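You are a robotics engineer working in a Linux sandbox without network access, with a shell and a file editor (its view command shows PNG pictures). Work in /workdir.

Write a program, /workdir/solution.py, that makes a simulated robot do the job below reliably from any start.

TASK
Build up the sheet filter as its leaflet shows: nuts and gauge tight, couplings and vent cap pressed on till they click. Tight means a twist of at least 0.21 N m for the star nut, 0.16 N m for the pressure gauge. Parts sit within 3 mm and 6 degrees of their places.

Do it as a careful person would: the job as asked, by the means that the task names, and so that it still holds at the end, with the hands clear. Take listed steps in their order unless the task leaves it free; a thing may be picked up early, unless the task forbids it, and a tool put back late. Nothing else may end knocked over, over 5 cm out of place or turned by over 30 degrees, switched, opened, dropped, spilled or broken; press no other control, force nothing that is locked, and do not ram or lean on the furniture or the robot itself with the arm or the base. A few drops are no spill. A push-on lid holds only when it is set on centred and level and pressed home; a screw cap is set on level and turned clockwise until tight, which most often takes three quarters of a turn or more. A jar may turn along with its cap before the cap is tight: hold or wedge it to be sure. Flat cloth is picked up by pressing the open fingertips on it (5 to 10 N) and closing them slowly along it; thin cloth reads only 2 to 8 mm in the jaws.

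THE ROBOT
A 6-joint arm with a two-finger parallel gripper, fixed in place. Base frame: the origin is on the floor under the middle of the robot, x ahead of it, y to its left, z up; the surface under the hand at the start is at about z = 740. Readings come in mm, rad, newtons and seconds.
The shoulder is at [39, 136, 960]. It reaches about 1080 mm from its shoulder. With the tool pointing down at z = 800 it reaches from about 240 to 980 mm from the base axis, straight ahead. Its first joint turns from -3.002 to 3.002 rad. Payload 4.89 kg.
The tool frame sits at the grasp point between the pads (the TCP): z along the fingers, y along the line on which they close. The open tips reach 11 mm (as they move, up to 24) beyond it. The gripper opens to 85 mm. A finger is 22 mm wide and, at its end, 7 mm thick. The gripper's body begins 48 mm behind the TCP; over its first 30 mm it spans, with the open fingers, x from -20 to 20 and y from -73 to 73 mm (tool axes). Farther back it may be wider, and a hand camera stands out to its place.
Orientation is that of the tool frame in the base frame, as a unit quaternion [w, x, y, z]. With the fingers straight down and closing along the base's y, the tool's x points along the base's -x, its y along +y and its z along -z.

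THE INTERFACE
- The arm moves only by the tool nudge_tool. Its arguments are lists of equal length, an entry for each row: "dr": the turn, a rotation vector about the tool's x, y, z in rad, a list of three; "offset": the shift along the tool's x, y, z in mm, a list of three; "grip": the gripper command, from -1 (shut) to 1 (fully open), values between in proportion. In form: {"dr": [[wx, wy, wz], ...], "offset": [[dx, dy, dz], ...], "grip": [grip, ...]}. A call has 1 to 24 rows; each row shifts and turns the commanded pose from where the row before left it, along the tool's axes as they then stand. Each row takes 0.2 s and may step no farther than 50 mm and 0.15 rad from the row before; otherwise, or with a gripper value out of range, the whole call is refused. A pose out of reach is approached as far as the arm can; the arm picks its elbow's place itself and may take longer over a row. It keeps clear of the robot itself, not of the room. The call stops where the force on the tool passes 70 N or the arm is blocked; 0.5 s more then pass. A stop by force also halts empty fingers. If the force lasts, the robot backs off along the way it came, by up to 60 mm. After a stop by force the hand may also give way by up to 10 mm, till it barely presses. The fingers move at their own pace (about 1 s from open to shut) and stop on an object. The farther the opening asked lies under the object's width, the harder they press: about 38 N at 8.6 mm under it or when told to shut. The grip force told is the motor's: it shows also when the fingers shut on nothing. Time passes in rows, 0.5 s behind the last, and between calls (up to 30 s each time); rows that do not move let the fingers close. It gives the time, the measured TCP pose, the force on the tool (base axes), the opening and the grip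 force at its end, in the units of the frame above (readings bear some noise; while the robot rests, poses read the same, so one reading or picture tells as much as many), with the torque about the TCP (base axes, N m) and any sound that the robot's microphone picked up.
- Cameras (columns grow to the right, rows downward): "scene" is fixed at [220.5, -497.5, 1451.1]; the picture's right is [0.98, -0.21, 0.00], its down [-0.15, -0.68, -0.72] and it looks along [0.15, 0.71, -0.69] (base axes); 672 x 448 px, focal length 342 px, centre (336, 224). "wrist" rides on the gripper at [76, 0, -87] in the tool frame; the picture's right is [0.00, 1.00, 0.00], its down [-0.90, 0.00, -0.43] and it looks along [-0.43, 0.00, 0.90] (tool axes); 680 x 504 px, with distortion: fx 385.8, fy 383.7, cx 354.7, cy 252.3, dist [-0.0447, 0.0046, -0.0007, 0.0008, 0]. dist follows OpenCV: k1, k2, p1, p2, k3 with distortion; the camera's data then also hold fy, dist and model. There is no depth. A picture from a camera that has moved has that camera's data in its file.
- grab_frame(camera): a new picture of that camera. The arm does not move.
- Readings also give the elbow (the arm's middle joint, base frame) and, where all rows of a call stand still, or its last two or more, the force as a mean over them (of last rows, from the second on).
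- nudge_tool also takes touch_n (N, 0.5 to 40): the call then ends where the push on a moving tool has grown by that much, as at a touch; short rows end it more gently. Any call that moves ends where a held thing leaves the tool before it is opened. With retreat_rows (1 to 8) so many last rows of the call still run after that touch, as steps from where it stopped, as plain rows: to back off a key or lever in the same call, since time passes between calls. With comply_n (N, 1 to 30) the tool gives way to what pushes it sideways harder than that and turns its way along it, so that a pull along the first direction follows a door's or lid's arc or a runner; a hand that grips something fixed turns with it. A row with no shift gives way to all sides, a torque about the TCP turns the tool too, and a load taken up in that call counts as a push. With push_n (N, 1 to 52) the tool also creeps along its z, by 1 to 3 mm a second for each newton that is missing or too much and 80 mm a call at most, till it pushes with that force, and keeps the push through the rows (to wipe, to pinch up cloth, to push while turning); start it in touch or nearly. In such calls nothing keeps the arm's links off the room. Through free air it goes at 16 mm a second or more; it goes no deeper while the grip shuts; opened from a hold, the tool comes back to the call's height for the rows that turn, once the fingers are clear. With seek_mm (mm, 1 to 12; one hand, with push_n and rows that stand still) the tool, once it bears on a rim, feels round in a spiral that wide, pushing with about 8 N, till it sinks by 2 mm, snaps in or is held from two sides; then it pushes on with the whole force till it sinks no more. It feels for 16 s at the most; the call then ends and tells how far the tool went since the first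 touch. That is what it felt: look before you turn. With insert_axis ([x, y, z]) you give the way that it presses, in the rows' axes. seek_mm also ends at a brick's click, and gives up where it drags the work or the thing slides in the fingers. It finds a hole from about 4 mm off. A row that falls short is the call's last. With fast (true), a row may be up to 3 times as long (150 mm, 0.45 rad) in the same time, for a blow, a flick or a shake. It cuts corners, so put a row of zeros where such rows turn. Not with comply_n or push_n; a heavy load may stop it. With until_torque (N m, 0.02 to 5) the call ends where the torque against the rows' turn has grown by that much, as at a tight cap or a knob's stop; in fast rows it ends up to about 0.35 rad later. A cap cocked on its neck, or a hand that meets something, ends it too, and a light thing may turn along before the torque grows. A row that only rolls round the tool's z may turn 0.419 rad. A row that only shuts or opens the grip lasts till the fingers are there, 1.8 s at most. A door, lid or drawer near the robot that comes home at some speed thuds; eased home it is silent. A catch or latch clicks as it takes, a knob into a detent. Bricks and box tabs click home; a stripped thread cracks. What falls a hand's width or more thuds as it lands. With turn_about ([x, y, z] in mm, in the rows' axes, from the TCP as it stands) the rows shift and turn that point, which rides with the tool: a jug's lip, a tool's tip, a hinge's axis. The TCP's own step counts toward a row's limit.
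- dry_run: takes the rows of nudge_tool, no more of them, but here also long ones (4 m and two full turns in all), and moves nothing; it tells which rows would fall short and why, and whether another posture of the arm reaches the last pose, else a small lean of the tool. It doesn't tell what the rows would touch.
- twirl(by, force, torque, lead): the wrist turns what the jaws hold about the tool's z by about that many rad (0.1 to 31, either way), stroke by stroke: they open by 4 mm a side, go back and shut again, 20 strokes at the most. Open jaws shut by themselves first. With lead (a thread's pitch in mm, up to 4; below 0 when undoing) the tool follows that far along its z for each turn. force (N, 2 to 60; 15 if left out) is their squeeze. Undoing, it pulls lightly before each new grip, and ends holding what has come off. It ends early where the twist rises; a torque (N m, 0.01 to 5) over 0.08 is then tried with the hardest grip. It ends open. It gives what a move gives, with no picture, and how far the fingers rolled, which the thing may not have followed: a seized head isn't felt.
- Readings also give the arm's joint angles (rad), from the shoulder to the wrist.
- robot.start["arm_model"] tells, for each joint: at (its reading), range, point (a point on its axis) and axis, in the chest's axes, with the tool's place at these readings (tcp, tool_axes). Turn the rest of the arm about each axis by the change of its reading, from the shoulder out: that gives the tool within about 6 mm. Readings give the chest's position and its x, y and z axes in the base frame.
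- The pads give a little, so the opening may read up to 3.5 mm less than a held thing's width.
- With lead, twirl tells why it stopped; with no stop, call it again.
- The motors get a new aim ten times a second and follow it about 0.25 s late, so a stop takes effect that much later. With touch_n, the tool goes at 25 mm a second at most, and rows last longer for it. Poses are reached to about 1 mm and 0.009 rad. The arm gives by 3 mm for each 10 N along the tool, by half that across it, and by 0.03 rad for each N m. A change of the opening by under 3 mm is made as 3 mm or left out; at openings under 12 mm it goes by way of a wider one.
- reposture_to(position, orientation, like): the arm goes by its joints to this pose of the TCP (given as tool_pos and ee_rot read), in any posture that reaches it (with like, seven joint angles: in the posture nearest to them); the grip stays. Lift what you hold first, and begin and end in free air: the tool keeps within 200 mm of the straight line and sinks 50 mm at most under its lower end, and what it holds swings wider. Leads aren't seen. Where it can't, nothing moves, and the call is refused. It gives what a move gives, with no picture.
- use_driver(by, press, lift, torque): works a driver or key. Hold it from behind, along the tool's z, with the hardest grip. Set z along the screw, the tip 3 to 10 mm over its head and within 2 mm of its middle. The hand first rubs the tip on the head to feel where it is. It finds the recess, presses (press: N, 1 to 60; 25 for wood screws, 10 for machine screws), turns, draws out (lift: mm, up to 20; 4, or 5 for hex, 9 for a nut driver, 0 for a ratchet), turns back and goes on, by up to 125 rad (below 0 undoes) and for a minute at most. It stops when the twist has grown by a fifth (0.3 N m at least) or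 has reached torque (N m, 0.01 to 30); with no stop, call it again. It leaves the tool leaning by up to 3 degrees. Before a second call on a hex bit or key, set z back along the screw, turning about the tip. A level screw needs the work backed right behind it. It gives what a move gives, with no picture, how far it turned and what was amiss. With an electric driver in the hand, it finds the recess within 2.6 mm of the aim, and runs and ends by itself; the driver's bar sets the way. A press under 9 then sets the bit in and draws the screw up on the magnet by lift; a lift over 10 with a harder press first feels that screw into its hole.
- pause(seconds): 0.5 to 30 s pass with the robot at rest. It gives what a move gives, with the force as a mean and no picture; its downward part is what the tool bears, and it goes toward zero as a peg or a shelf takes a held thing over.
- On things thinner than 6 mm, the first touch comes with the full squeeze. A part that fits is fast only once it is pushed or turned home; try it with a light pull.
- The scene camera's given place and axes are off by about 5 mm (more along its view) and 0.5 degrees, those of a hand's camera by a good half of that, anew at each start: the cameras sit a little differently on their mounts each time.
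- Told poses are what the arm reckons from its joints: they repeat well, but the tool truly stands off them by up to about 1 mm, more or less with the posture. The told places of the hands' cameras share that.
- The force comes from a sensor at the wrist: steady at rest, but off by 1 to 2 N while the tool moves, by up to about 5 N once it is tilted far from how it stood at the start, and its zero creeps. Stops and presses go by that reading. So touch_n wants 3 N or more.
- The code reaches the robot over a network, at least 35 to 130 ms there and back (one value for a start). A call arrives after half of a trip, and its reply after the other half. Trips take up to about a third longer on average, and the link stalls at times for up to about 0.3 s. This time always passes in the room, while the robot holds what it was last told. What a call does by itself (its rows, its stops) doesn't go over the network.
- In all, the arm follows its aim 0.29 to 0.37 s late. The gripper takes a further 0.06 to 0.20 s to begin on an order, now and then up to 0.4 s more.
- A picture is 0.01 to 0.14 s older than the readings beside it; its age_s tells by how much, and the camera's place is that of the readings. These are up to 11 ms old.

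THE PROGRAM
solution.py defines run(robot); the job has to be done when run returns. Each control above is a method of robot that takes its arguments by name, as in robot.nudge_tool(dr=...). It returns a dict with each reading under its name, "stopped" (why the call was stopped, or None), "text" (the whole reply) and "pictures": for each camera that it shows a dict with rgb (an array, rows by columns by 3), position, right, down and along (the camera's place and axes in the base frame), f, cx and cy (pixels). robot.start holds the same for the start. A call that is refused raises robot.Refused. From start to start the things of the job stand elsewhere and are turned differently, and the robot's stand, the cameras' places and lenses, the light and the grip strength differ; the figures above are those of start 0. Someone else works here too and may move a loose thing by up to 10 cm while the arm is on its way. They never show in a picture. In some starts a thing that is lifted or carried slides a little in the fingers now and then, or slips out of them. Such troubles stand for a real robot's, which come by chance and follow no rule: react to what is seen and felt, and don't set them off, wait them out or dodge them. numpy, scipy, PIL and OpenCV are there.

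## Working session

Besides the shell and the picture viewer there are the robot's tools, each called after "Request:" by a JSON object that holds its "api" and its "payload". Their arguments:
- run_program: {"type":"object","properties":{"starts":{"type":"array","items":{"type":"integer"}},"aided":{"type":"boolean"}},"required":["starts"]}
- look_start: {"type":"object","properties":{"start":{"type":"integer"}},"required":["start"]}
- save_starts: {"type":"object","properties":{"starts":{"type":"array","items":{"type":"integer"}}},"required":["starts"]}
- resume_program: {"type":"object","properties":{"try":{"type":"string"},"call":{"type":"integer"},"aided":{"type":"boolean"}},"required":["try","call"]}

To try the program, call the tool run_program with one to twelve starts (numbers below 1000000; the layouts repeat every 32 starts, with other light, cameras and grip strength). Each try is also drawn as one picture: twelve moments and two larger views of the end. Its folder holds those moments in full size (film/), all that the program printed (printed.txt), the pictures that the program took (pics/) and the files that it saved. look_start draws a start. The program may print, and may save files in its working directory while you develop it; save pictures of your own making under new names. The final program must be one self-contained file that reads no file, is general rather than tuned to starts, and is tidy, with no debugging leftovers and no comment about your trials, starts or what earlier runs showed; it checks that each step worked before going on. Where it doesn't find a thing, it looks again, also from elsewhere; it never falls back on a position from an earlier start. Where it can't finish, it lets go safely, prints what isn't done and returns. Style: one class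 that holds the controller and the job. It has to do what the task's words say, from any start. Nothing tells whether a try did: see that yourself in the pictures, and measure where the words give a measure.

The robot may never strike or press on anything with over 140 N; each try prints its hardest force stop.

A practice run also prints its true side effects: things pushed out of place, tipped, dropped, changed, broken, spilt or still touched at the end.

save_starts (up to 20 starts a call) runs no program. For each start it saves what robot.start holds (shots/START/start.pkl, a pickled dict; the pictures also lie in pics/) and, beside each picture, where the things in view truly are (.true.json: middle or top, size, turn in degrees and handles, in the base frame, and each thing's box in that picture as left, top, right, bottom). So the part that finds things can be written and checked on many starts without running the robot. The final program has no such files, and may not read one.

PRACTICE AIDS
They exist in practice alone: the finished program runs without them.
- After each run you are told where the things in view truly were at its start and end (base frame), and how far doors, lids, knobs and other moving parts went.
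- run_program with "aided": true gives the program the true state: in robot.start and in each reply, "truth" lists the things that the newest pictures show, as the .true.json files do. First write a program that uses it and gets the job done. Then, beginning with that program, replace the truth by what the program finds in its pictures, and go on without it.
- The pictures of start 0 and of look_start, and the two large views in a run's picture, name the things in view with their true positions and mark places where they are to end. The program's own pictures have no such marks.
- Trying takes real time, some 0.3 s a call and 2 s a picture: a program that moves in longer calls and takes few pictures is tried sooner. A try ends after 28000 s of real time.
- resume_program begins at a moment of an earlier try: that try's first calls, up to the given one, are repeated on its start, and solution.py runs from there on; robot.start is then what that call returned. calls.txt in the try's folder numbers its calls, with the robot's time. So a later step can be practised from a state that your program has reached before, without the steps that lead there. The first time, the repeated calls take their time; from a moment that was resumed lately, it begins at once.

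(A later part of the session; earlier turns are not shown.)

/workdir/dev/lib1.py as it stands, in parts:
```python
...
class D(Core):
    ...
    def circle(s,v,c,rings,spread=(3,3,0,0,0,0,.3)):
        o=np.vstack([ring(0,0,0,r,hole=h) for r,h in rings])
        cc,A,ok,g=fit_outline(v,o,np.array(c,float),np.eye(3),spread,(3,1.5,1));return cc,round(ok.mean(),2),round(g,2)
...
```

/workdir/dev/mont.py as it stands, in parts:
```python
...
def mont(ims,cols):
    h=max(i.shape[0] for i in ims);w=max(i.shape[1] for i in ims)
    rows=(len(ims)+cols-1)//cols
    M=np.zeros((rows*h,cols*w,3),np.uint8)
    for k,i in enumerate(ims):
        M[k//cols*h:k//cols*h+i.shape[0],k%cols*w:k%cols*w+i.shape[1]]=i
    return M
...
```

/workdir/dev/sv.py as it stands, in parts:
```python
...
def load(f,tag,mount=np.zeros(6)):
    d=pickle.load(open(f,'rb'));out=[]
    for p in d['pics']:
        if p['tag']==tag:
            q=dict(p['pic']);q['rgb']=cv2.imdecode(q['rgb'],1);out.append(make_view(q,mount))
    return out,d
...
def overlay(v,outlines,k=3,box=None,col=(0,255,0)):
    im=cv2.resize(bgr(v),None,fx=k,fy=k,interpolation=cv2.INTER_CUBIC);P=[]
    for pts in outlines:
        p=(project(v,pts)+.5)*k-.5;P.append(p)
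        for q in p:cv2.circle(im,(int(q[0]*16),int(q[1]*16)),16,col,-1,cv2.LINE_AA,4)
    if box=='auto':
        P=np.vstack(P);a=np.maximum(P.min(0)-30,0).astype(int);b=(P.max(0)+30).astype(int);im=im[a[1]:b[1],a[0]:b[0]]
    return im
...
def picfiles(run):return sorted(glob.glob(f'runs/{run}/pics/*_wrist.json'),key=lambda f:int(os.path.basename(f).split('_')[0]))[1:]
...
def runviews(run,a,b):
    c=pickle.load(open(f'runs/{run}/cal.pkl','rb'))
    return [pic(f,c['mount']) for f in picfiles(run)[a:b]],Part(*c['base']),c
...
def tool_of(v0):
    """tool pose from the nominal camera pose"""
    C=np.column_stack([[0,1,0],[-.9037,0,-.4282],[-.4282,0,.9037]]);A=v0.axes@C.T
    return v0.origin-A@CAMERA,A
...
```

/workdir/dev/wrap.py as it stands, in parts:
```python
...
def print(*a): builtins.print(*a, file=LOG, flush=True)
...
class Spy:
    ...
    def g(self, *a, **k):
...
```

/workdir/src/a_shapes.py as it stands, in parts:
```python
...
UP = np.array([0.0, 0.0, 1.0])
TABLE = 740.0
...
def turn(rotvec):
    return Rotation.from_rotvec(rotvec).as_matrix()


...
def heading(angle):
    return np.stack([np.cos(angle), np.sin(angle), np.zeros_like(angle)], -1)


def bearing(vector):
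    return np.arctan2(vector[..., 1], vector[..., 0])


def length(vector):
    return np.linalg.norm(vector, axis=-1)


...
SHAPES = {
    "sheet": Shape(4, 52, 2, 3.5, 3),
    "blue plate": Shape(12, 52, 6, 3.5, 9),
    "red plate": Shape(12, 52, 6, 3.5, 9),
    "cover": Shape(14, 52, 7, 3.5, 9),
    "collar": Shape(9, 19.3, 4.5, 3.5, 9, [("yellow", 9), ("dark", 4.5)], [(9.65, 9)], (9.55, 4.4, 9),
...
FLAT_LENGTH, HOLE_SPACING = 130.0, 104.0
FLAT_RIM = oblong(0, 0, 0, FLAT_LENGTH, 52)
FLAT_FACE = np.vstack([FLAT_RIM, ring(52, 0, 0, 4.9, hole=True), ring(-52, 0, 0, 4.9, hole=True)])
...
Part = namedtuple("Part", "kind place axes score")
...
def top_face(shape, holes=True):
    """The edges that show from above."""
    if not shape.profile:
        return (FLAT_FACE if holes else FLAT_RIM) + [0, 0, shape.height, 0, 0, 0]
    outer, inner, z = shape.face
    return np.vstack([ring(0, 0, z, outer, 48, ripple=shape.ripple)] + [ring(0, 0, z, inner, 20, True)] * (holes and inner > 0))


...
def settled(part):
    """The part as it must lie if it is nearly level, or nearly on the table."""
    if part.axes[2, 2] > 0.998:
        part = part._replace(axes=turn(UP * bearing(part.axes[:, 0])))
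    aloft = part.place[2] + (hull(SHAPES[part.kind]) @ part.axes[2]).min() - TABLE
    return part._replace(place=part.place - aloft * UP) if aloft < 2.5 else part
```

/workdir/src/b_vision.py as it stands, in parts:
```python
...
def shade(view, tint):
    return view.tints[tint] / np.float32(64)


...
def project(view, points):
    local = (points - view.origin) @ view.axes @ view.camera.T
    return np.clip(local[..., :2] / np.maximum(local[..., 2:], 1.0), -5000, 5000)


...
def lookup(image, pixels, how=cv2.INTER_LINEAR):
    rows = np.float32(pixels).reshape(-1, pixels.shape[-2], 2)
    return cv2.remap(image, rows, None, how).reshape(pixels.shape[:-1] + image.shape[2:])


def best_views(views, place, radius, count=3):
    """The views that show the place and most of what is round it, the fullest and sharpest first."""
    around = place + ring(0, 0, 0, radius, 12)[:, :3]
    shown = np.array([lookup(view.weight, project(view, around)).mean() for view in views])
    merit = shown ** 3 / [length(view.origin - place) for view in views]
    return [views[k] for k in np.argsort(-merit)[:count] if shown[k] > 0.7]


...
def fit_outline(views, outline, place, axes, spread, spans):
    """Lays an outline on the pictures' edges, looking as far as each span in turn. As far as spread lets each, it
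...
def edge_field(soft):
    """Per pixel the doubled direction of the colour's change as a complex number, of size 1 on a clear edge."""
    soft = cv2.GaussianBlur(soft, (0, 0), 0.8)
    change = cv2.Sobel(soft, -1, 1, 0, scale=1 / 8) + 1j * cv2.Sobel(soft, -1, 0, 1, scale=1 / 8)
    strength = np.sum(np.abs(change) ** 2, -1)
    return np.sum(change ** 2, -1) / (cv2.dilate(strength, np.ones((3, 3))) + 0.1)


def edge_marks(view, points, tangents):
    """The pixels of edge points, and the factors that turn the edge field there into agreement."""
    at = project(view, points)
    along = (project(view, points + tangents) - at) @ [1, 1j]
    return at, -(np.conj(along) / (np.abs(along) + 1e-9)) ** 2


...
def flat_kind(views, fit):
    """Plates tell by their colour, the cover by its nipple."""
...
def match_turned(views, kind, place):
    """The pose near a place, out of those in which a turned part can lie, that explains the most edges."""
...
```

View /workdir/dev/o.png

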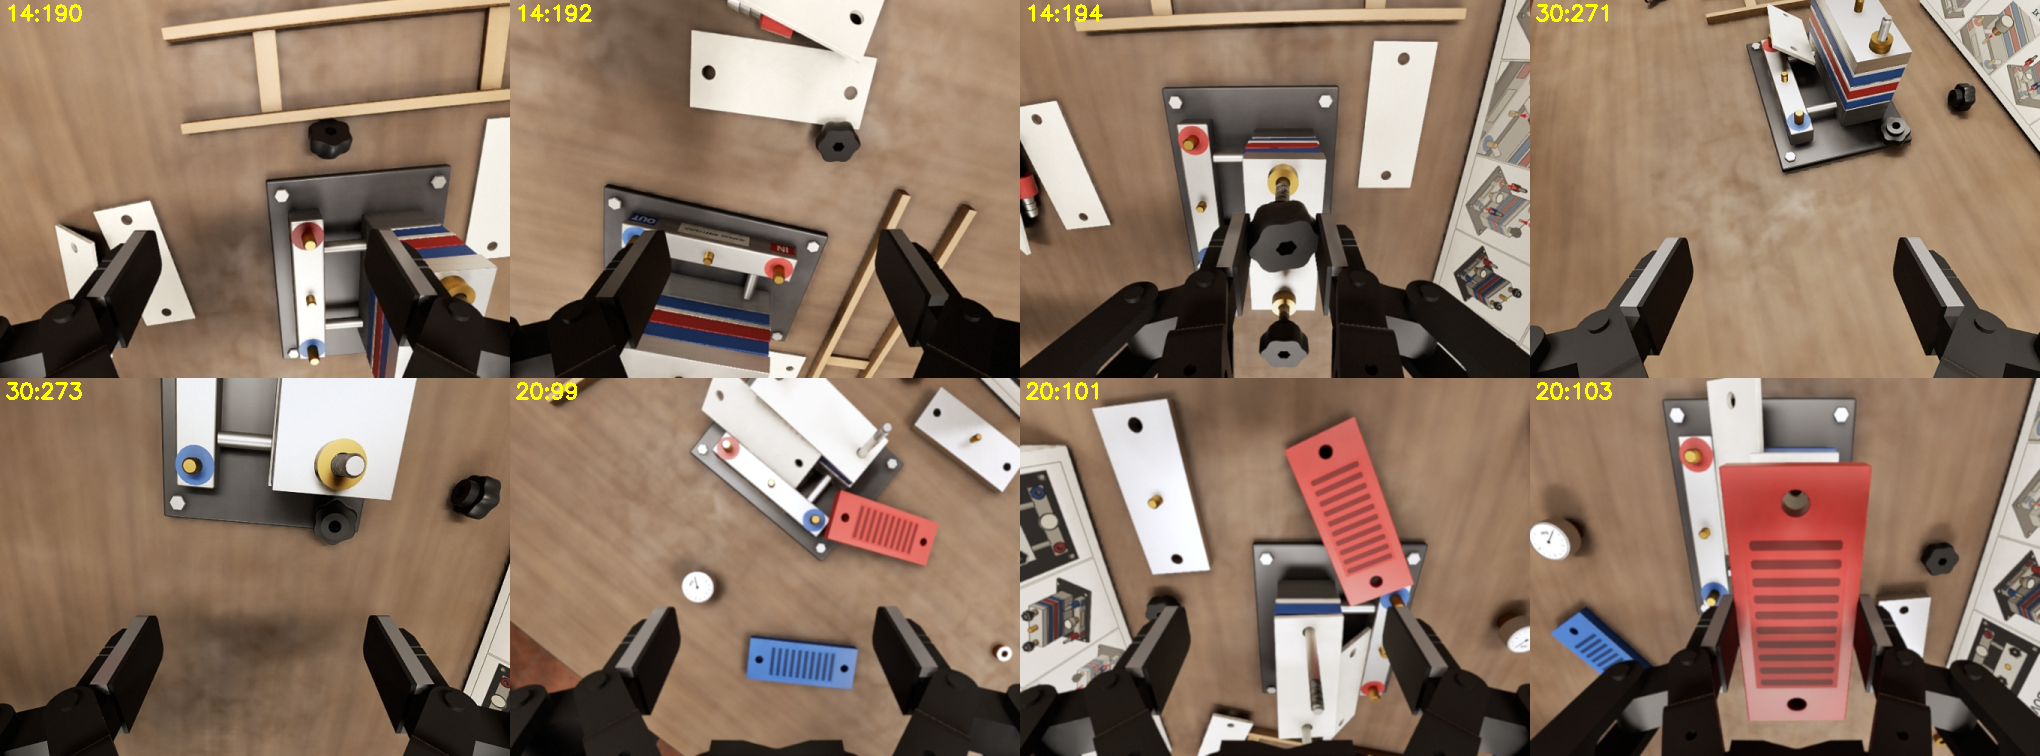

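```bash
cd /workdir && export OMP_NUM_THREADS=1 && grep -n "DROP\|STEP\|is_laid\|put_on\|inspect\|take" runs/029_start20/log.txt | sed -n 20,48p | cut -c1-220; cat > dev/t.py <<'EOF'
from dev.sv import *
ims=[]
for k in (194,199,212,217):
    V,B,c=runviews('029_start14',k,k+1);v=V[0];place,axes=tool_of(pic(picfiles('029_start14')[k]))
    shape=SHAPES['nut'];foot=place+axes@[0,0,31.3];sq=axes@np.diag([1,-1,-1])
    fits=[fit_outline([v],top_face(shape),foot+s*axes[:,2],sq@turn(UP*a),[1,.7,1.5,0,0,.1,1],(3,2,1.2,.8)) for a in (0,.35,-.35) for s in (0,-5,5)]
    print(k,[round(f.hits,2) for f in fits]);f=fits[0];print((f.place-place)@axes)
    ims.append(cv2.resize(overlay(v,[f.place+top_face(shape)[:,:3]@f.axes.T],5,'auto'),(450,450)))
cv2.imwrite('dev/o.png',mont(ims,4))
EOF
python -m dev.t
```

```text
56:  is_laid(blue plate) #129-133 pic41-43 t=277 cpu=0.3 -> False 
57:  inspect(<blue plate [695.1  49.3 740. ] z[  0   0 100] yaw-90 sinf> 120 M) #133-137 pic43-45 t=282 cpu=2.0 ->  
58:  inspect(<blue plate [695.1  49.3 740. ] z[  0   0 100] yaw-90 sinf> 250 M) #137-141 pic45-47 t=288 cpu=3.1 -> <blue plate [781.2   8.5 748.8] z[-1 12 99] yaw-107 sinf> 
59:  inspect(<blue plate [781.2   8.5 748.8] z[-1 12 99] yaw-107 sinf> 120 M) #141-145 pic47-49 t=295 cpu=1.7 -> <blue plate [780.8   8.8 749.3] z[-2 13 99] yaw-107 sinf> 
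61:  take(<blue plate [780.8   8.8 749.3] z[-2 13 99] yaw-107 sinf> <G [776.4  -5.  773. ] z[ -8 -28 -96] o66 d9.4 p-10 sq0>) #145-149 RAISED the jaws did not close on the blue plate w=43.2 gf=0.0 F=[0.4, -0.1, -0.4]
64:  inspect(<blue plate [780.8   8.8 749.3] z[-2 13 99] yaw-107 sinf> 120 M) #151-156 pic49-51 t=314 cpu=1.8 ->  
65:  inspect(<blue plate [780.8   8.8 749.3] z[-2 13 99] yaw-107 sinf> 250 M) #156-160 pic51-53 t=320 cpu=3.4 -> <blue plate [795.4  63.  740. ] z[  0   0 100] yaw-100 sinf> 
66:  inspect(<blue plate [795.4  63.  740. ] z[  0   0 100] yaw-100 sinf> 120 M) #160-164 pic53-55 t=328 cpu=1.8 -> <blue plate [795.4  63.2 740. ] z[  0   0 100] yaw-100 sinf> 
68:  take(<blue plate [795.4  63.2 740. ] z[  0   0 100] yaw-100 sinf> <G [795.4  63.2 763.6] z[   0    0 -100] o65 d9.5 p0 sq1>) #164-168 pic55-55 t=338 cpu=0.1 ->  w=52.0
71:  put_on(blue plate) #168-172 pic55-56 t=348 cpu=0.2 ->  
74:STEP blue plate ok 101s
75:  inspect(<sheet [571.2 336.1 750. ] z[  0   0 100] yaw70 s0.87> 120 M) #174-180 pic56-58 t=363 cpu=1.7 -> <sheet [571.  336.2 751.6] z[  0   0 100] yaw70 s0.87> 
77:  take(<sheet [571.  336.2 751.6] z[  0   0 100] yaw70 s0.87> <G [571.  336.2 771.2] z[   0    0 -100] o65 d5.5 p0 sq1>) #180-184 pic58-58 t=372 cpu=0.1 ->  w=52.0
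79:  put_on(sheet) #184-185 RAISED the sheet slipped out of the fingers
82:  inspect(<sheet [599.  130.4 740. ] z[  1   0 100] yaw-32 sinf> 120 M) #187-191 pic58-60 t=384 cpu=1.4 -> <sheet [600.5 133.3 770.3] z[-41  22  89] yaw-29 sinf> 
84:  take(<sheet [600.5 133.3 770.3] z[-41  22  89] yaw-29 sinf> <G [592.5 137.6 787.7] z[ 41 -22 -89] o65 d5.5 p0 sq1>) #191-195 pic60-60 t=392 cpu=0.1 ->  w=52.0
86:  put_on(sheet) #195-196 RAISED the sheet slipped out of the fingers
89:  is_laid(sheet) #198-203 pic60-62 t=404 cpu=0.3 -> False 
90:  inspect(<sheet [693.7  51.5 740. ] z[  0   0 100] yaw-89 sinf> 120 M) #203-207 pic62-64 t=409 cpu=2.0 ->  
91:  inspect(<sheet [693.7  51.5 740. ] z[  0   0 100] yaw-89 sinf> 250 M) #207-211 pic64-66 t=416 cpu=2.8 ->  
92:  inspect(<sheet [693.7  51.5 740. ] z[  0   0 100] yaw-89 sinf> 250 M) #211-215 pic66-68 t=425 cpu=2.3 ->  
93:  inspect(<sheet [693.7  51.5 740. ] z[  0   0 100] yaw-89 sinf> 250 M) #215-219 pic68-70 t=434 cpu=2.8 ->  
94:  take_stock() #259-259 pic90-90 t=506 cpu=80.5 ->  <leaflet [881.5  81.4 740. ] z[  0   0 100] yaw-91 s0.82>
109:  inspect(<sheet [648.4 308.3 750.9] z[  0   0 100] yaw70 s0.89> 120 M) #259-263 pic90-92 t=543 cpu=1.7 -> <sheet [647.8 308.3 751.2] z[  0   0 100] yaw-110 s0.89> 
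111:  take(<sheet [647.8 308.3 751.2] z[  0   0 100] yaw-110 s0.89> <G [647.8 308.3 770.8] z[   0    0 -100] o65 d5.5 p0 sq1>) #263-268 pic92-92 t=557 cpu=0.1 ->  w=52.0
118:  put_on(sheet) #268-281 pic92-93 t=582 cpu=0.3 ->  
121:STEP sheet ok 234s
122:  inspect(<red plate [ 614.5 -152.7  740. ] z[  0   0 100] yaw-82 s0.96> 120 M) #283-288 pic93-95 t=591 cpu=1.4 -> <red plate [ 614.7 -152.3  740. ] z[  0   0 100] yaw-82 s0.96> 
124:  take(<red plate [ 614.7 -152.3  740. ] z[  0   0 100] yaw-82 s0.96> <G [ 614.7 -152.3  763.6] z[   0    0 -100] o65 d9.5 p0 sq1>) #288-292 pic95-95 t=600 cpu=0.1 ->  w=52.0
194 [np.float64(0.31), np.float64(0.37), np.float64(0.28), np.float64(0.29), np.float64(0.32), np.float64(0.26), np.float64(0.35), np.float64(0.26), np.float64(0.25)]
[-1.22  0.64 31.93]
199 [np.float64(0.26), np.float64(0.38), np.float64(0.29), np.float64(0.24), np.float64(0.29), np.float64(0.38), np.float64(0.32), np.float64(0.26), np.float64(0.29)]
[-0.4   0.13 31.92]
212 [np.float64(0.34), np.float64(0.37), np.float64(0.32), np.float64(0.26), np.float64(0.29), np.float64(0.25), np.float64(0.31), np.float64(0.37), np.float64(0.25)]
[-1.02  0.04 29.83]
217 [np.float64(0.44), np.float64(0.51), np.float64(0.51), np.float64(0.41), np.float64(0.35), np.float64(0.41), np.float64(0.38), np.float64(0.41), np.float64(0.43)]
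[ 1.07  0.4  28.04]
```

View /workdir/dev/o.png

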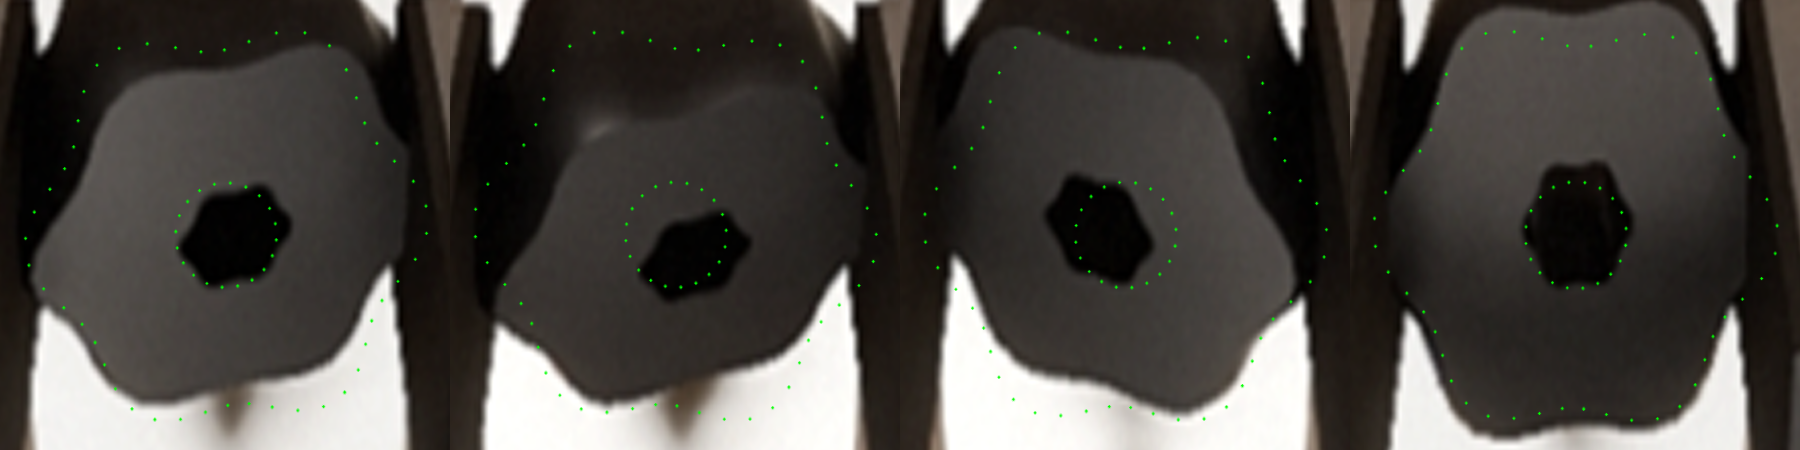

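```bash
cd /workdir && export OMP_NUM_THREADS=1 && cat > dev/t.py <<'EOF'
from dev.sv import *
c=pickle.load(open('runs/029_start14/cal.pkl','rb'));B=Part(*c['base'])
for k in range(188,219):
    print(k,[(((t['centre']-B.place)@B.axes).round(1).tolist(),t['tilt'],t['yaw']) for t in c['truth'][k] or [] if t['name']=='star nut' and abs(((t['centre']-B.place)@B.axes)[0]-52)>5])
ims=[]
for k in (192,193,197,198,210,211,215,216):
    V,B,c=runviews('029_start14',k,k+1);v=V[0]
    t=[t for t in c['truth'][k] if t['name']=='star nut' and t['centre'][2]<780][0];p=project(v,np.array(t['centre'])).astype(int)
    ims.append(cv2.resize(np.clip(bgr(v)[p[1]-50:p[1]+50,p[0]-50:p[0]+50]*2.,0,255).astype(np.uint8),(300,300),interpolation=cv2.INTER_CUBIC))
cv2.imwrite('dev/o.png',mont(ims,4))
EOF
python -m dev.t
```

```text
188 []
189 []
190 []
191 []
192 []
193 []
194 []
195 []
196 []
197 []
198 []
199 []
200 []
201 []
202 []
203 []
204 []
205 []
206 []
207 []
208 []
209 []
210 []
211 []
212 []
213 []
214 []
215 []
216 []
217 []
218 []Traceback (most recent call last):
  File "<frozen runpy>", line 203, in _run_module_as_main
  File "<frozen runpy>", line 88, in _run_code
  File "/workdir/dev/t.py", line 8, in <module>
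    t=[t for t in c['truth'][k] if t['name']=='star nut' and t['centre'][2]<780][0];p=project(v,np.array(t['centre'])).astype(int)
      ~~~~~~~~~~~~~~~~~~~~~~~~~~~~~~~~~~~~~~~~~~~~~~~~~~~~~~~~~~~~~~~~~~~~~~~~~~^^^
IndexError: list index out of range
```

View /workdir/dev/o.png

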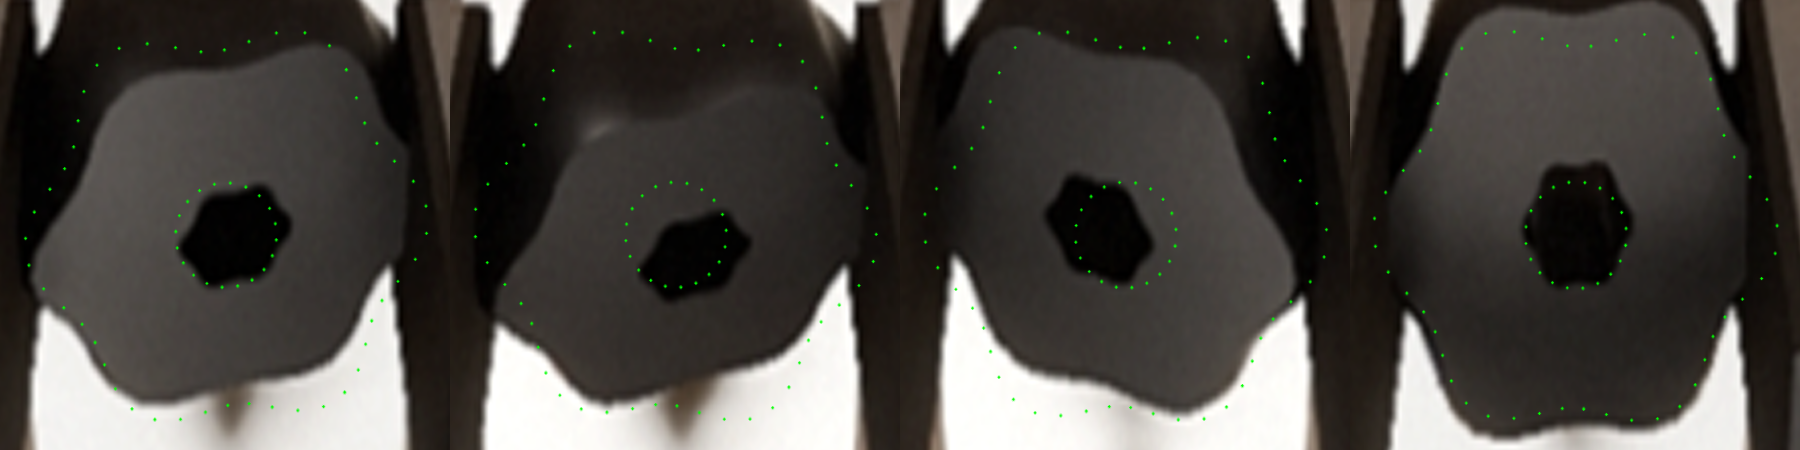

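```bash
cd /workdir && export OMP_NUM_THREADS=1 && cat > dev/t.py <<'EOF'
from dev.sv import *
ims=[]
for k,loc in ((192,(-74,-189,10)),(197,(-42,-189,10)),(210,(-39,-189,10)),(215,(-39,-189,10))):
    V,B,c=runviews('029_start14',k,k+2);pl=B.place+B.axes@loc
    for rests in ((0,),(53,),(90,),(180,),(20,),(35,)):
        SHAPES['nut']=SHAPES['nut']._replace(rests=rests);q=match_turned(V,'nut',pl);print(k,rests,round(q.score,2),((q.place-B.place)@B.axes).round(1))
    for v in V:
        p=project(v,pl).astype(int)
        ims.append(cv2.resize(np.clip(bgr(v)[p[1]-50:p[1]+50,p[0]-50:p[0]+50]*2.,0,255).astype(np.uint8),(300,300),interpolation=cv2.INTER_CUBIC))
cv2.imwrite('dev/o.png',mont(ims,4))
EOF
python -m dev.t
```

```text
192 (0,) 0.34 [ -74.  -190.1   -1. ]
192 (53,) 0.27 [ -82.5 -182.8    7.6]
192 (90,) 0.16 [ -73.4 -177.9   14. ]
192 (180,) 0.23 [ -74. -189.   21.]
192 (20,) 0.46 [ -75.2 -194.8    1.8]
192 (35,) 0.28 [ -80.3 -185.     5.5]
197 (0,) 0.35 [ -42.  -190.1    1. ]
197 (53,) 0.3 [ -41.1 -179.     8.6]
197 (90,) 0.17 [ -40.6 -182.5   14. ]
197 (180,) 0.21 [ -42.  -187.9   21. ]
197 (20,) 0.44 [ -42.4 -194.9    3.8]
197 (35,) 0.31 [ -42.7 -182.1    3.5]
210 (0,) 0.4 [ -38.4 -189.6    1. ]
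210 (53,) 0.28 [ -48.7 -191.9    9.6]
210 (90,) 0.16 [ -52.3 -183.7   14. ]
210 (180,) 0.23 [ -39.6 -188.4   19. ]
210 (20,) 0.47 [ -40.8 -194.2    2.8]
210 (35,) 0.37 [ -41.1 -196.8    4.5]
215 (0,) 0.47 [ -39.6 -189.6    0. ]
215 (53,) 0.27 [ -30.  -185.4    8.6]
215 (90,) 0.15 [ -31.9 -202.8   14. ]
215 (180,) 0.22 [ -37.3 -188.4   20. ]
215 (20,) 0.5 [ -40.5 -194.9    3.8]
215 (35,) 0.34 [ -40.2 -197.6    2.5]
```

View /workdir/dev/o.png

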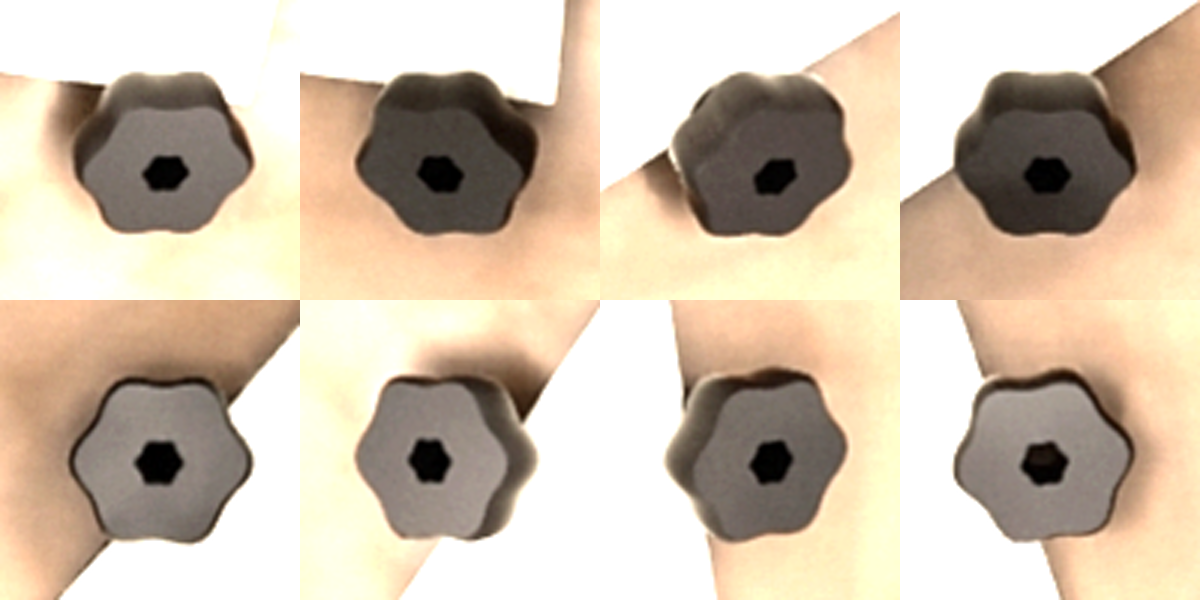

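```bash
cd /workdir && export OMP_NUM_THREADS=1 OPENBLAS_NUM_THREADS=1 && cp -r src src_bak_029 && cat > dev/nf.py <<'EOF'
def dark_spots(view, count=40):
    """The rays, scaled to sink by 1, to the clearest small dark spots of a picture."""
    spots = 0
    for blur in (2, 3.2, 5):
        dark = cv2.GaussianBlur(shade(view, "dark"), (0, 0), blur)
        xx, yy, xy = (cv2.Sobel(dark, -1, *order, scale=blur ** 2 / 4) for order in ((2, 0), (0, 2), (1, 1)))
        spots = np.maximum(spots, -(xx + yy) / 2 - np.hypot((xx - yy) / 2, xy))
    rows, columns = np.nonzero((spots > 0.02) & (spots == cv2.dilate(spots, np.ones((9, 9)))) & (view.weight > 0))
    rays = np.column_stack([columns, rows, np.ones(len(rows))]) @ (view.axes @ np.linalg.inv(view.camera)).T
    return (rays / -rays[:, 2:])[np.argsort(-spots[rows, columns])[:count]]


def guess_flats(view, top):
    """Poses of a flat part's face that put its holes on two dark spots and its rim on edges, the likeliest first."""
    field = edge_field(cv2.GaussianBlur(view.soft, (0, 0), 1.5))
    field, guesses = cv2.merge([field.real, -field.imag]), []
    pitch, rim = np.radians(np.arange(-48, 49, 6)), FLAT_RIM[::3]
    rise, run = HOLE_SPACING * np.sin(pitch), HOLE_SPACING * np.cos(pitch)
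    for a, b in combinations(dark_spots(view), 2):
        spread = length(b - a)
        along, aside = b @ (b - a) / spread, np.cross(b, b - a)[2] / spread
        depth = (rise * along + np.sqrt(np.maximum(run ** 2 - (rise * aside) ** 2, 0))) / spread
        holes = view.origin + np.array([depth[:, None] * a, (depth - rise)[:, None] * b])
        holes = holes[:, (holes[..., 2].min(0) > TABLE - 8) & (holes[..., 2].max(0) < TABLE + top)]
        if not holes.size:
            continue
        x, roll = (holes[1] - holes[0])[:, None] / length(holes[1] - holes[0])[:, None, None], np.radians(np.arange(-80, 81, 10))[:, None]
        level = heading(bearing(x) + np.pi / 2)
        y = level * np.cos(roll) + np.cross(x, level) * np.sin(roll)
        turned, places = np.stack([x + 0 * y, y, np.cross(x, y)], -2), holes.mean(0)[:, None, None]
        at, factor = edge_marks(view, places + rim[:, :3] @ turned, np.cross(UP, rim[:, 3:]) @ turned)
        sight = view.origin - places[:, 0]
        facing = np.vecdot(turned[..., 2, :], sight) / length(sight)
        agreement = np.mean(np.vecdot(lookup(field, at), np.stack([factor.real, factor.imag], -1)), -1) * (facing > 0.35)
        i, j = np.unravel_index(agreement.argmax(), agreement.shape)
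        guesses.append(Part("flat", places[i, 0, 0], turned[i, j].T, agreement[i, j]))
    return sorted((guess for guess in guesses if guess.score > 0.3), key=lambda guess: -guess.score)


def find_flats2(views, top, ok=lambda p: True):
    found = []
    for view in views:
        for guess in [guess for guess in guess_flats(view, top) if ok(guess.place)][:6]:
            if any(length(guess.place - part.place) < 20 and abs(guess.axes[:, 0] @ part.axes[:, 0]) > 0.95 for part in found):
                continue
            fit = fit_outline([view], FLAT_FACE, guess.place, guess.axes, [3, 3, 10, 0.15, 0.1, 0.03, 0.3], (3, 2, 1))
            facing = [other for other in views if (other.origin - fit.place) @ fit.axes[:, 2] > 0.35 * length(other.origin - fit.place)]
            seen = best_views(facing, fit.place, 45) if facing and fit.hits > 0.45 else []
            if not seen:
                continue
            fit = fit_outline(seen, FLAT_FACE, fit.place, fit.axes, [3, 3, 4, 0.15, 0.05, 0.03, 0.3], (4, 2.5, 1.5, 1))
            kind = flat_kind(seen, fit)
            if fit.hits > 0.5:
                found.append(settled(Part(kind, fit.place - SHAPES[kind].height * fit.axes[:, 2], fit.axes, fit.hits)))
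    return found
EOF
cat > dev/ef.py <<'EOF'
from dev.sv import *
exec(open('dev/nf.py').read())
def calls(pref):
    for f in sorted(glob.glob(f'runs/{pref}*/cal.pkl')):
        d=os.path.dirname(f)[5:]
        for l in open(f'runs/{d}/log.txt'):
            m=re.match(r'  inspect\(<([a-z ]+) \[.*> (\d+) M\) #\S+ pic(\d+)-(\d+) .*-> (.*)',l)
            if m and not SHAPES[m[1]].profile and m[3]!=m[4]:yield d,m[1],int(m[2]),int(m[3]),int(m[4]),m[5].strip()
if __name__=='__main__':
  n=0
  for d,kind,dist,a,b,old in calls(sys.argv[1]):
    if len(sys.argv)>2 and sys.argv[2]=='miss' and old:continue
    V,B,c=runviews(d,a,b);t=time.time()
    F=[p for p in find_flats2(V,144,lambda p:length(((p-B.place)@B.axes)[:2])>6) if p.kind==kind]
    T=[u for u in (c['truth'][a] or [])+(c['truth'][a+1] or [])]
    print(d[4:],a,kind,dist,'old' if old else '-',f'{time.time()-t:.1f}s',*[f"| {((p.place-B.place)@B.axes).round()} t{np.degrees(np.arccos(p.axes[2,2])):.0f} h{p.score:.2f} e{length(err(p,T)[0]):.1f}" for p in F if length((p.place-B.place)[:2])<230],flush=True)
EOF
timeout 570 python -m dev.ef 029 miss > dev/ef.txt; wc -l dev/ef.txt; cut -c1-150 dev/ef.txt | head -120
```

```text
208 dev/ef.txt
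start11 67 blue plate 120 - 1.3s | [12. 68.  5.] t10 h0.80 e1730.3
start11 78 sheet 120 - 1.5s | [-90. -56.  28.] t34 h0.82 e1.1
start11 82 sheet 120 - 1.2s | [-89. -57.  27.] t31 h0.80 e1.5
start11 86 sheet 120 - 1.3s | [-89. -57.  27.] t31 h0.79 e1.5 | [ 12. -69.  45.] t74 h0.51 e71.2
start11 90 sheet 120 - 1.2s | [-89. -57.  27.] t31 h0.82 e1.6
start11 107 sheet 120 - 1.2s | [-89. -57.  27.] t31 h0.82 e1.5
start11 111 sheet 120 - 1.4s | [-89. -57.  27.] t31 h0.79 e1.5
start11 115 sheet 120 - 1.5s | [-89. -57.  27.] t31 h0.80 e1.5
start11 126 cover 120 - 1.2s | [ 101. -117.    7.] t14 h1.00 e1.7
start12 29 sheet 120 - 1.3s | [134.  62.  56.] t12 h0.54 e165.0
start12 63 sheet 120 - 1.0s | [ 12. -43.  34.] t11 h0.80 e1.5
start12 67 sheet 120 - 1.0s | [ 12. -43.  35.] t12 h0.78 e1.0
start12 71 sheet 120 - 1.0s | [ 12. -43.  35.] t11 h0.76 e1.0
start12 75 sheet 120 - 1.1s | [ 12. -44.  35.] t11 h0.78 e1.2
start12 101 blue plate 120 - 1.4s | [ 101. -137.    7.] t6 h0.95 e1.7
start12 117 red plate 120 - 1.3s
start12 119 red plate 250 - 0.6s | [  9. -45.  50.] t39 h0.87 e0.7
start12 183 sheet 120 - 1.1s
start12 225 sheet 120 - 1.1s | [ 11. -44.  40.] t26 h0.53 e4.7
start14 33 sheet 120 - 1.4s | [ -51. -138.   13.] t29 h0.77 e1.1
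start14 53 blue plate 120 - 1.3s | [ 16. 178.  22.] t57 h0.89 e0.9
start14 55 blue plate 250 - 0.6s | [ 183. -126.    0.] t0 h1.00 e6.8 | [ 16. 179.  22.] t56 h1.00 e1.3
start14 57 blue plate 250 - 0.6s | [ 16. 179.  23.] t59 h0.99 e1.9
start14 59 blue plate 250 - 0.7s | [ 177. -125.    0.] t0 h1.00 e0.9
start14 87 sheet 120 - 1.3s
start14 117 blue plate 120 - 1.5s
start14 130 sheet 120 - 1.5s | [-69.  98.  -0.] t0 h0.84 e1730.3 | [-160.   70.   10.] t0 h0.99 e1730.3
start20 43 blue plate 120 - 1.3s | [40. 85.  9.] t7 h0.99 e1.0
start20 49 blue plate 120 - 0.9s
start20 62 sheet 120 - 1.3s
start20 64 sheet 250 - 0.5s | [-41. -38.  43.] t42 h0.67 e1.7
start20 66 sheet 250 - 0.3s | [-203.  106.   12.] t0 h0.89 e1.1 | [-41. -37.  41.] t41 h0.80 e2.1
start20 68 sheet 250 - 0.6s
start20 95 red plate 120 - 1.1s
start20 97 red plate 250 - 0.5s
start20 123 sheet 120 - 1.2s
start20 125 sheet 250 - 0.6s
start20 127 sheet 250 - 0.5s
start20 129 sheet 250 - 0.6s
start20 151 sheet 120 - 1.0s | [-67. -41.  47.] t44 h0.55 e2.2
start20 153 sheet 250 - 0.5s | [-66. -41.  47.] t44 h0.55 e2.2 | [156. 113.  34.] t30 h0.54 e193.4
start20 157 sheet 120 - 1.0s | [-66. -46.  76.] t52 h0.54 e28.4 | [-67. -41.  47.] t44 h0.55 e2.1
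start20 159 sheet 250 - 0.6s | [-67. -41.  49.] t44 h0.61 e2.3 | [-41. -37. 112.] t53 h0.51 e69.2
start20 161 sheet 120 - 0.9s | [-67. -42.  47.] t48 h0.81 e1.2
start20 163 sheet 250 - 0.5s | [-67. -42.  47.] t46 h0.73 e1.4
start20 167 sheet 120 - 0.9s
start20 169 sheet 250 - 0.4s
start20 189 sheet 120 - 0.9s | [-67. -42.  47.] t48 h0.80 e1.0
start20 191 sheet 250 - 0.5s | [-67. -42.  47.] t46 h0.70 e1.3
start20 193 sheet 250 - 0.6s | [-67. -41.  48.] t43 h0.55 e2.5
start20 197 sheet 120 - 0.9s | [-67. -42.  47.] t47 h0.72 e1.2
start20 199 sheet 120 - 1.0s | [-67. -41.  47.] t44 h0.56 e2.1
start20 201 sheet 250 - 0.6s | [-66. -41.  46.] t44 h0.56 e2.5 | [156. 115.  40.] t35 h0.52 e194.2
start20 205 sheet 120 - 1.1s | [-67. -41.  47.] t44 h0.56 e2.1
start20 207 sheet 250 - 0.5s
start20 230 sheet 120 - 1.1s | [-66. -47.  77.] t53 h0.58 e29.0 | [-67. -41.  47.] t44 h0.55 e2.0
start20 232 sheet 250 - 0.6s | [-66. -41.  47.] t44 h0.57 e2.4
start20 236 sheet 120 - 1.1s | [-67. -41.  47.] t44 h0.57 e2.0
start20 238 sheet 250 - 0.5s
start20 246 blue plate 120 - 1.4s | [ 14. -42.  48.] t52 h0.96 e0.9
start20 248 blue plate 250 - 0.6s | [ 15. -42.  45.] t53 h0.96 e3.5
start20 250 blue plate 250 - 0.6s | [ 14. -42.  48.] t53 h0.93 e1.1
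start20 252 blue plate 250 - 0.8s | [ 43. -37. 107.] t49 h0.60 e65.0
start20 303 sheet 120 - 1.0s
start20 305 sheet 250 - 0.7s | [-44. -34.  45.] t45 h0.67 e2.5
start20 307 sheet 250 - 0.6s | [-43. -34.  45.] t46 h0.58 e2.8
start20 309 sheet 250 - 0.6s | [-43. -34.  44.] t55 h0.54 e2.2
start20 311 sheet 120 - 1.1s | [-44. -35.  44.] t45 h0.65 e1.6
start20 313 sheet 250 - 0.7s | [-44. -34.  44.] t46 h0.67 e2.0
start20 315 sheet 250 - 0.5s
start20 317 sheet 250 - 0.5s | [-43. -35.  44.] t49 h0.51 e1.4
start20 338 sheet 120 - 0.7s
start20 340 sheet 250 - 0.5s | [-43. -35.  45.] t46 h0.63 e2.3 | [-20. -54. 102.] t60 h0.51 e65.8
start20 342 sheet 250 - 0.5s | [-43. -34.  44.] t45 h0.62 e2.5
start20 346 sheet 120 - 0.7s
start20 352 sheet 120 - 0.9s
start20 354 sheet 250 - 0.5s | [ -7. -78.  49.] t51 h0.59 e53.8 | [-96. -80. 105.] t47 h0.52 e71.8 | [-42. -33.  43.] t47 h0.59 e2.1
start20 356 sheet 250 - 0.6s | [-42. -33.  43.] t48 h0.60 e2.1 | [-48. -77.  37.] t44 h0.57 e40.3
start20 358 sheet 250 - 0.6s
start20 379 sheet 120 - 1.0s | [-42. -44.  55.] t77 h0.55 e12.3
start3 27 sheet 120 - 1.8s | [-66.  60.   8.] t16 h0.95 e0.5
start3 38 blue plate 120 - 1.6s | [ -22. -171.    6.] t11 h0.90 e0.7
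start3 56 red plate 120 - 1.7s
start3 58 red plate 250 - 0.6s
start3 60 red plate 250 - 0.6s | [ -3. -59.  72.] t50 h0.55 e48.1
start3 62 red plate 250 - 0.7s
start3 81 red plate 120 - 1.3s | [ 24. -32.  44.] t63 h0.89 e0.7
start3 83 red plate 250 - 0.5s
start3 85 red plate 250 - 0.7s
start3 87 red plate 250 - 0.5s
start3 89 red plate 120 - 1.3s | [ 24. -32.  44.] t63 h0.89 e0.8
start3 91 red plate 250 - 0.5s
start3 93 red plate 250 - 0.7s
start3 95 red plate 250 - 0.5s
start3 111 red plate 120 - 1.3s | [ 24. -32.  44.] t63 h0.90 e0.7
start3 113 red plate 250 - 0.4s
start3 115 red plate 250 - 0.6s
start3 117 red plate 250 - 0.6s
start3 119 red plate 120 - 1.4s
start3 121 red plate 250 - 0.5s
start3 123 red plate 250 - 0.7s
start3 125 red plate 250 - 0.6s
start3 143 red plate 120 - 1.4s
start3 145 red plate 250 - 0.5s
start3 147 red plate 250 - 0.7s
start3 149 red plate 250 - 0.6s
start3 151 red plate 120 - 1.3s | [ 22. -47.  70.] t56 h0.64 e27.5
start3 153 red plate 250 - 0.8s
start3 155 red plate 250 - 0.6s
start3 157 red plate 250 - 0.6s | [ 24. -31.  43.] t64 h0.86 e1.7
start3 176 red plate 120 - 1.2s
start3 178 red plate 250 - 0.4s
start3 180 red plate 250 - 0.6s
start3 182 red plate 250 - 0.4s
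start3 186 sheet 120 - 1.5s
start3 188 sheet 250 - 0.6s
start3 190 sheet 250 - 0.6s
start3 199 blue plate 120 - 1.5s | [ 104. -114.    7.] t14 h0.74 e1.1
start30 35 sheet 120 - 1.1s
start30 37 sheet 250 - 0.6s | [-199.  -38.   12.] t0 h0.95 e0.9
```

```bash
cd /workdir && export OMP_NUM_THREADS=1 && sed -n 121,210p dev/ef.txt | cut -c1-140 | grep -v "s$" ; cat > dev/t.py <<'EOF'
from dev.ef import *
ims=[]
for s,k in ((3,58),(3,62),(3,56),(20,125),(20,127),(20,123),(8,88),(8,349)):
    V,B,c=runviews(f'029_start{s}',k,k+1);v=V[0];im=bgr(v)
    for i,r in enumerate(dark_spots(v,80)):
        p=project(v,v.origin+100*r).astype(int);cv2.circle(im,tuple(p),7,(0,255,0) if i<40 else (255,0,255),1)
    p=project(v,B.place+B.axes@[0,-40,45]).astype(int);p=np.clip(p,130,[550,374]);ims.append(cv2.resize(im[p[1]-130:p[1]+130,p[0]-130:p[0]+130],(480,480),interpolation=cv2.INTER_CUBIC))
    print(s,k,[(((g.place-B.place)@B.axes).round().tolist(),round(float(g.score),2)) for g in guess_flats(v,144)[:6]])
cv2.imwrite('dev/o.png',mont(ims,4))
EOF
python -m dev.t
```

```text
start30 51 sheet 120 - 1.3s | [-200.  -38.   11.] t0 h1.00 e0.9
start30 53 sheet 250 - 0.7s | [-200.  -38.   10.] t0 h0.92 e1.9
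start30 63 sheet 120 - 1.2s | [-17.  57.   7.] t13 h0.93 e0.7
start30 77 sheet 120 - 1.3s | [-200.  -38.   11.] t0 h1.00 e0.8
start30 79 sheet 250 - 0.8s | [-200.  -38.   11.] t0 h0.90 e1.1
start30 87 sheet 250 - 0.7s | [-199.  -38.   12.] t0 h0.99 e1.0
start30 97 sheet 120 - 1.6s | [-30. -24.  49.] t31 h0.54 e96.9
start30 117 blue plate 120 - 1.6s | [ 35. -49.  32.] t18 h0.59 e4.1
start30 161 blue plate 250 - 0.6s | [   5. -206.    0.] t0 h1.00 e0.5
start30 165 blue plate 250 - 0.7s | [   5. -206.    0.] t0 h1.00 e0.5
start30 203 sheet 120 - 1.2s | [-77. -50.  28.] t29 h0.81 e0.6 | [-85. -57.  69.] t66 h0.53 e41.2
start30 207 sheet 120 - 1.3s | [-77. -50.  28.] t29 h0.80 e0.5 | [-77. -50.  28.] t29 h0.79 e0.5
start7 28 sheet 120 - 1.4s | [-210.    2.   12.] t0 h0.96 e1.6
start7 98 sheet 250 - 0.6s | [ 41. -52.  50.] t44 h0.71 e2.2
start7 122 sheet 250 - 0.6s | [ 45. -25. 104.] t42 h0.50 e61.9
start7 132 sheet 250 - 0.6s | [ 62. -24. 119.] t51 h0.51 e78.6
start8 29 sheet 120 - 1.5s | [-21. -43.  41.] t0 h0.85 e1.0
start8 42 blue plate 120 - 1.3s | [ 32. -41.  37.] t17 h0.98 e0.8
start8 86 blue plate 120 - 1.2s | [-23. -35.  48.] t55 h0.54 e11.7 | [ 29. -36.  54.] t56 h0.59 e41.6
start8 88 blue plate 250 - 0.7s | [  7. -37.  65.] t62 h0.51 e25.6 | [ -5. -38.  73.] t69 h0.50 e24.5
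start8 90 blue plate 250 - 0.5s | [ -9. -38.  46.] t60 h0.83 e2.0
start8 92 blue plate 250 - 0.7s | [ -5. -52.  55.] t30 h0.61 e16.4 | [-24. -35.  51.] t54 h0.59 e15.8
start8 111 blue plate 120 - 1.1s | [ -9. -38.  47.] t60 h0.76 e1.6 | [-10. -38.  50.] t60 h0.68 e2.1
start8 115 blue plate 120 - 1.1s | [-10. -37.  52.] t47 h0.66 e5.1 | [-28. -38.  76.] t76 h0.51 e31.1
start8 121 blue plate 250 - 0.6s | [-22. -37.  63.] t65 h0.52 e16.7
start8 142 blue plate 120 - 1.0s | [-10. -38.  47.] t60 h0.86 e1.2
start8 150 blue plate 120 - 1.1s | [ 10. -62.  12.] t10 h0.53 e42.7
start8 156 blue plate 120 - 1.0s | [-10. -38.  47.] t60 h0.86 e1.2
start8 166 blue plate 120 - 1.0s | [ -9. -37.  47.] t61 h0.73 e1.3
start8 170 blue plate 120 - 1.1s | [-10. -36.  54.] t48 h0.65 e7.4 | [ 10. -62.  11.] t11 h0.58 e43.3
start8 174 blue plate 120 - 1.0s | [-10. -37.  55.] t47 h0.64 e8.3 | [-28. -38.  81.] t76 h0.54 e34.8
start8 176 blue plate 250 - 0.6s | [ -8. -65.  64.] t71 h0.50 e23.6 | [ -6. -57.  59.] t59 h0.55 e15.3
start8 194 blue plate 120 - 0.9s | [-12. -38.  62.] t54 h0.51 e14.3
start8 200 blue plate 120 - 0.8s | [-25. -59.  90.] t25 h0.50 e49.5 | [ 10. -33.  43.] t47 h0.54 e22.6
start8 204 blue plate 120 - 0.9s | [-10. -36.  53.] t48 h0.52 e6.2
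start8 208 blue plate 120 - 1.0s | [-10. -36.  53.] t48 h0.52 e6.2 | [ 10. -62.  12.] t11 h0.55 e43.8 | [-20. -59.  85.] t84 h0.54 e39.6
start8 210 blue plate 250 - 0.7s | [ -6. -58.  60.] t60 h0.57 e16.3
start8 243 blue plate 120 - 1.0s | [ -9. -36.  52.] t51 h0.53 e5.2
start8 251 blue plate 120 - 1.1s | [-11. -37.  57.] t50 h0.50 e10.3
start8 253 blue plate 250 - 0.4s | [-12. -58.  62.] t38 h0.52 e19.7 | [  5. -41.  74.] t66 h0.58 e31.1
start8 257 blue plate 120 - 1.1s | [-12. -38.  60.] t54 h0.53 e12.4 | [-27. -38.  78.] t74 h0.51 e32.3
start8 259 blue plate 250 - 0.6s | [ -8. -57.  56.] t59 h0.55 e13.0
start8 289 blue plate 250 - 0.4s | [-12. -58.  60.] t38 h0.51 e18.8 | [ -3. -45.  91.] t65 h0.51 e44.1
start8 295 blue plate 250 - 0.6s | [ -3. -54.  57.] t28 h0.54 e19.1 | [-11. -65.  63.] t69 h0.53 e23.6
start8 316 blue plate 120 - 1.0s | [ -9. -36.  52.] t41 h0.51 e5.5
start8 353 sheet 250 - 0.7s | [ 1.  1. 71.] t5 h0.90 e1.3
start8 372 sheet 120 - 0.9s | [-68. -50.  51.] t55 h0.82 e1.3 | [-49. -58.  88.] t63 h0.58 e42.0
start8 376 sheet 250 - 0.6s | [-68. -50.  50.] t53 h0.66 e2.3 | [-72. -49.  99.] t58 h0.72 e47.0 | [-79. -49. 127.] t61 h0.50 e75.2
start8 378 sheet 250 - 0.4s | [-68. -50.  51.] t54 h0.79 e1.6
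start8 380 sheet 120 - 1.1s | [-67. -50.  52.] t54 h0.77 e2.0 | [-68. -57.  87.] t62 h0.69 e35.5 | [-10.   4. 100.] t12 h0.52 e29.8
start8 382 sheet 250 - 0.5s | [-68. -50.  50.] t53 h0.67 e2.4
3 58 [([330.0, -71.0, 14.0], 0.79), ([-13.0, -61.0, 70.0], 0.33)]
3 62 [([-220.0, -125.0, 18.0], 0.78), ([-225.0, -43.0, 20.0], 0.74), ([4.0, 4.0, 62.0], 0.57), ([-6.0, -47.0, 47.0], 0.31)]
3 56 [([52.0, -28.0, -8.0], 0.37), ([64.0, -27.0, -5.0], 0.37), ([49.0, -29.0, 7.0], 0.35), ([-5.0, -73.0, 34.0], 0.35), ([67.0, -27.0, 3.0], 0.31)]
20 125 [([206.0, -29.0, 13.0], 0.81), ([162.0, -213.0, 12.0], 0.67), ([-5.0, 2.0, 59.0], 0.35), ([78.0, 190.0, 31.0], 0.32)]
20 127 [([141.0, 114.0, 15.0], 0.89)]
20 123 [([196.0, -30.0, 23.0], 0.35)]
8 88 [([-14.0, -49.0, 67.0], 0.4), ([12.0, -46.0, 73.0], 0.36), ([14.0, -39.0, 19.0], 0.35), ([10.0, -45.0, 65.0], 0.33), ([-11.0, -46.0, 82.0], 0.33), ([-25.0, -48.0, 89.0], 0.3)]
8 349 [([5.0, -61.0, 84.0], 0.34), ([7.0, -54.0, 89.0], 0.32)]
```

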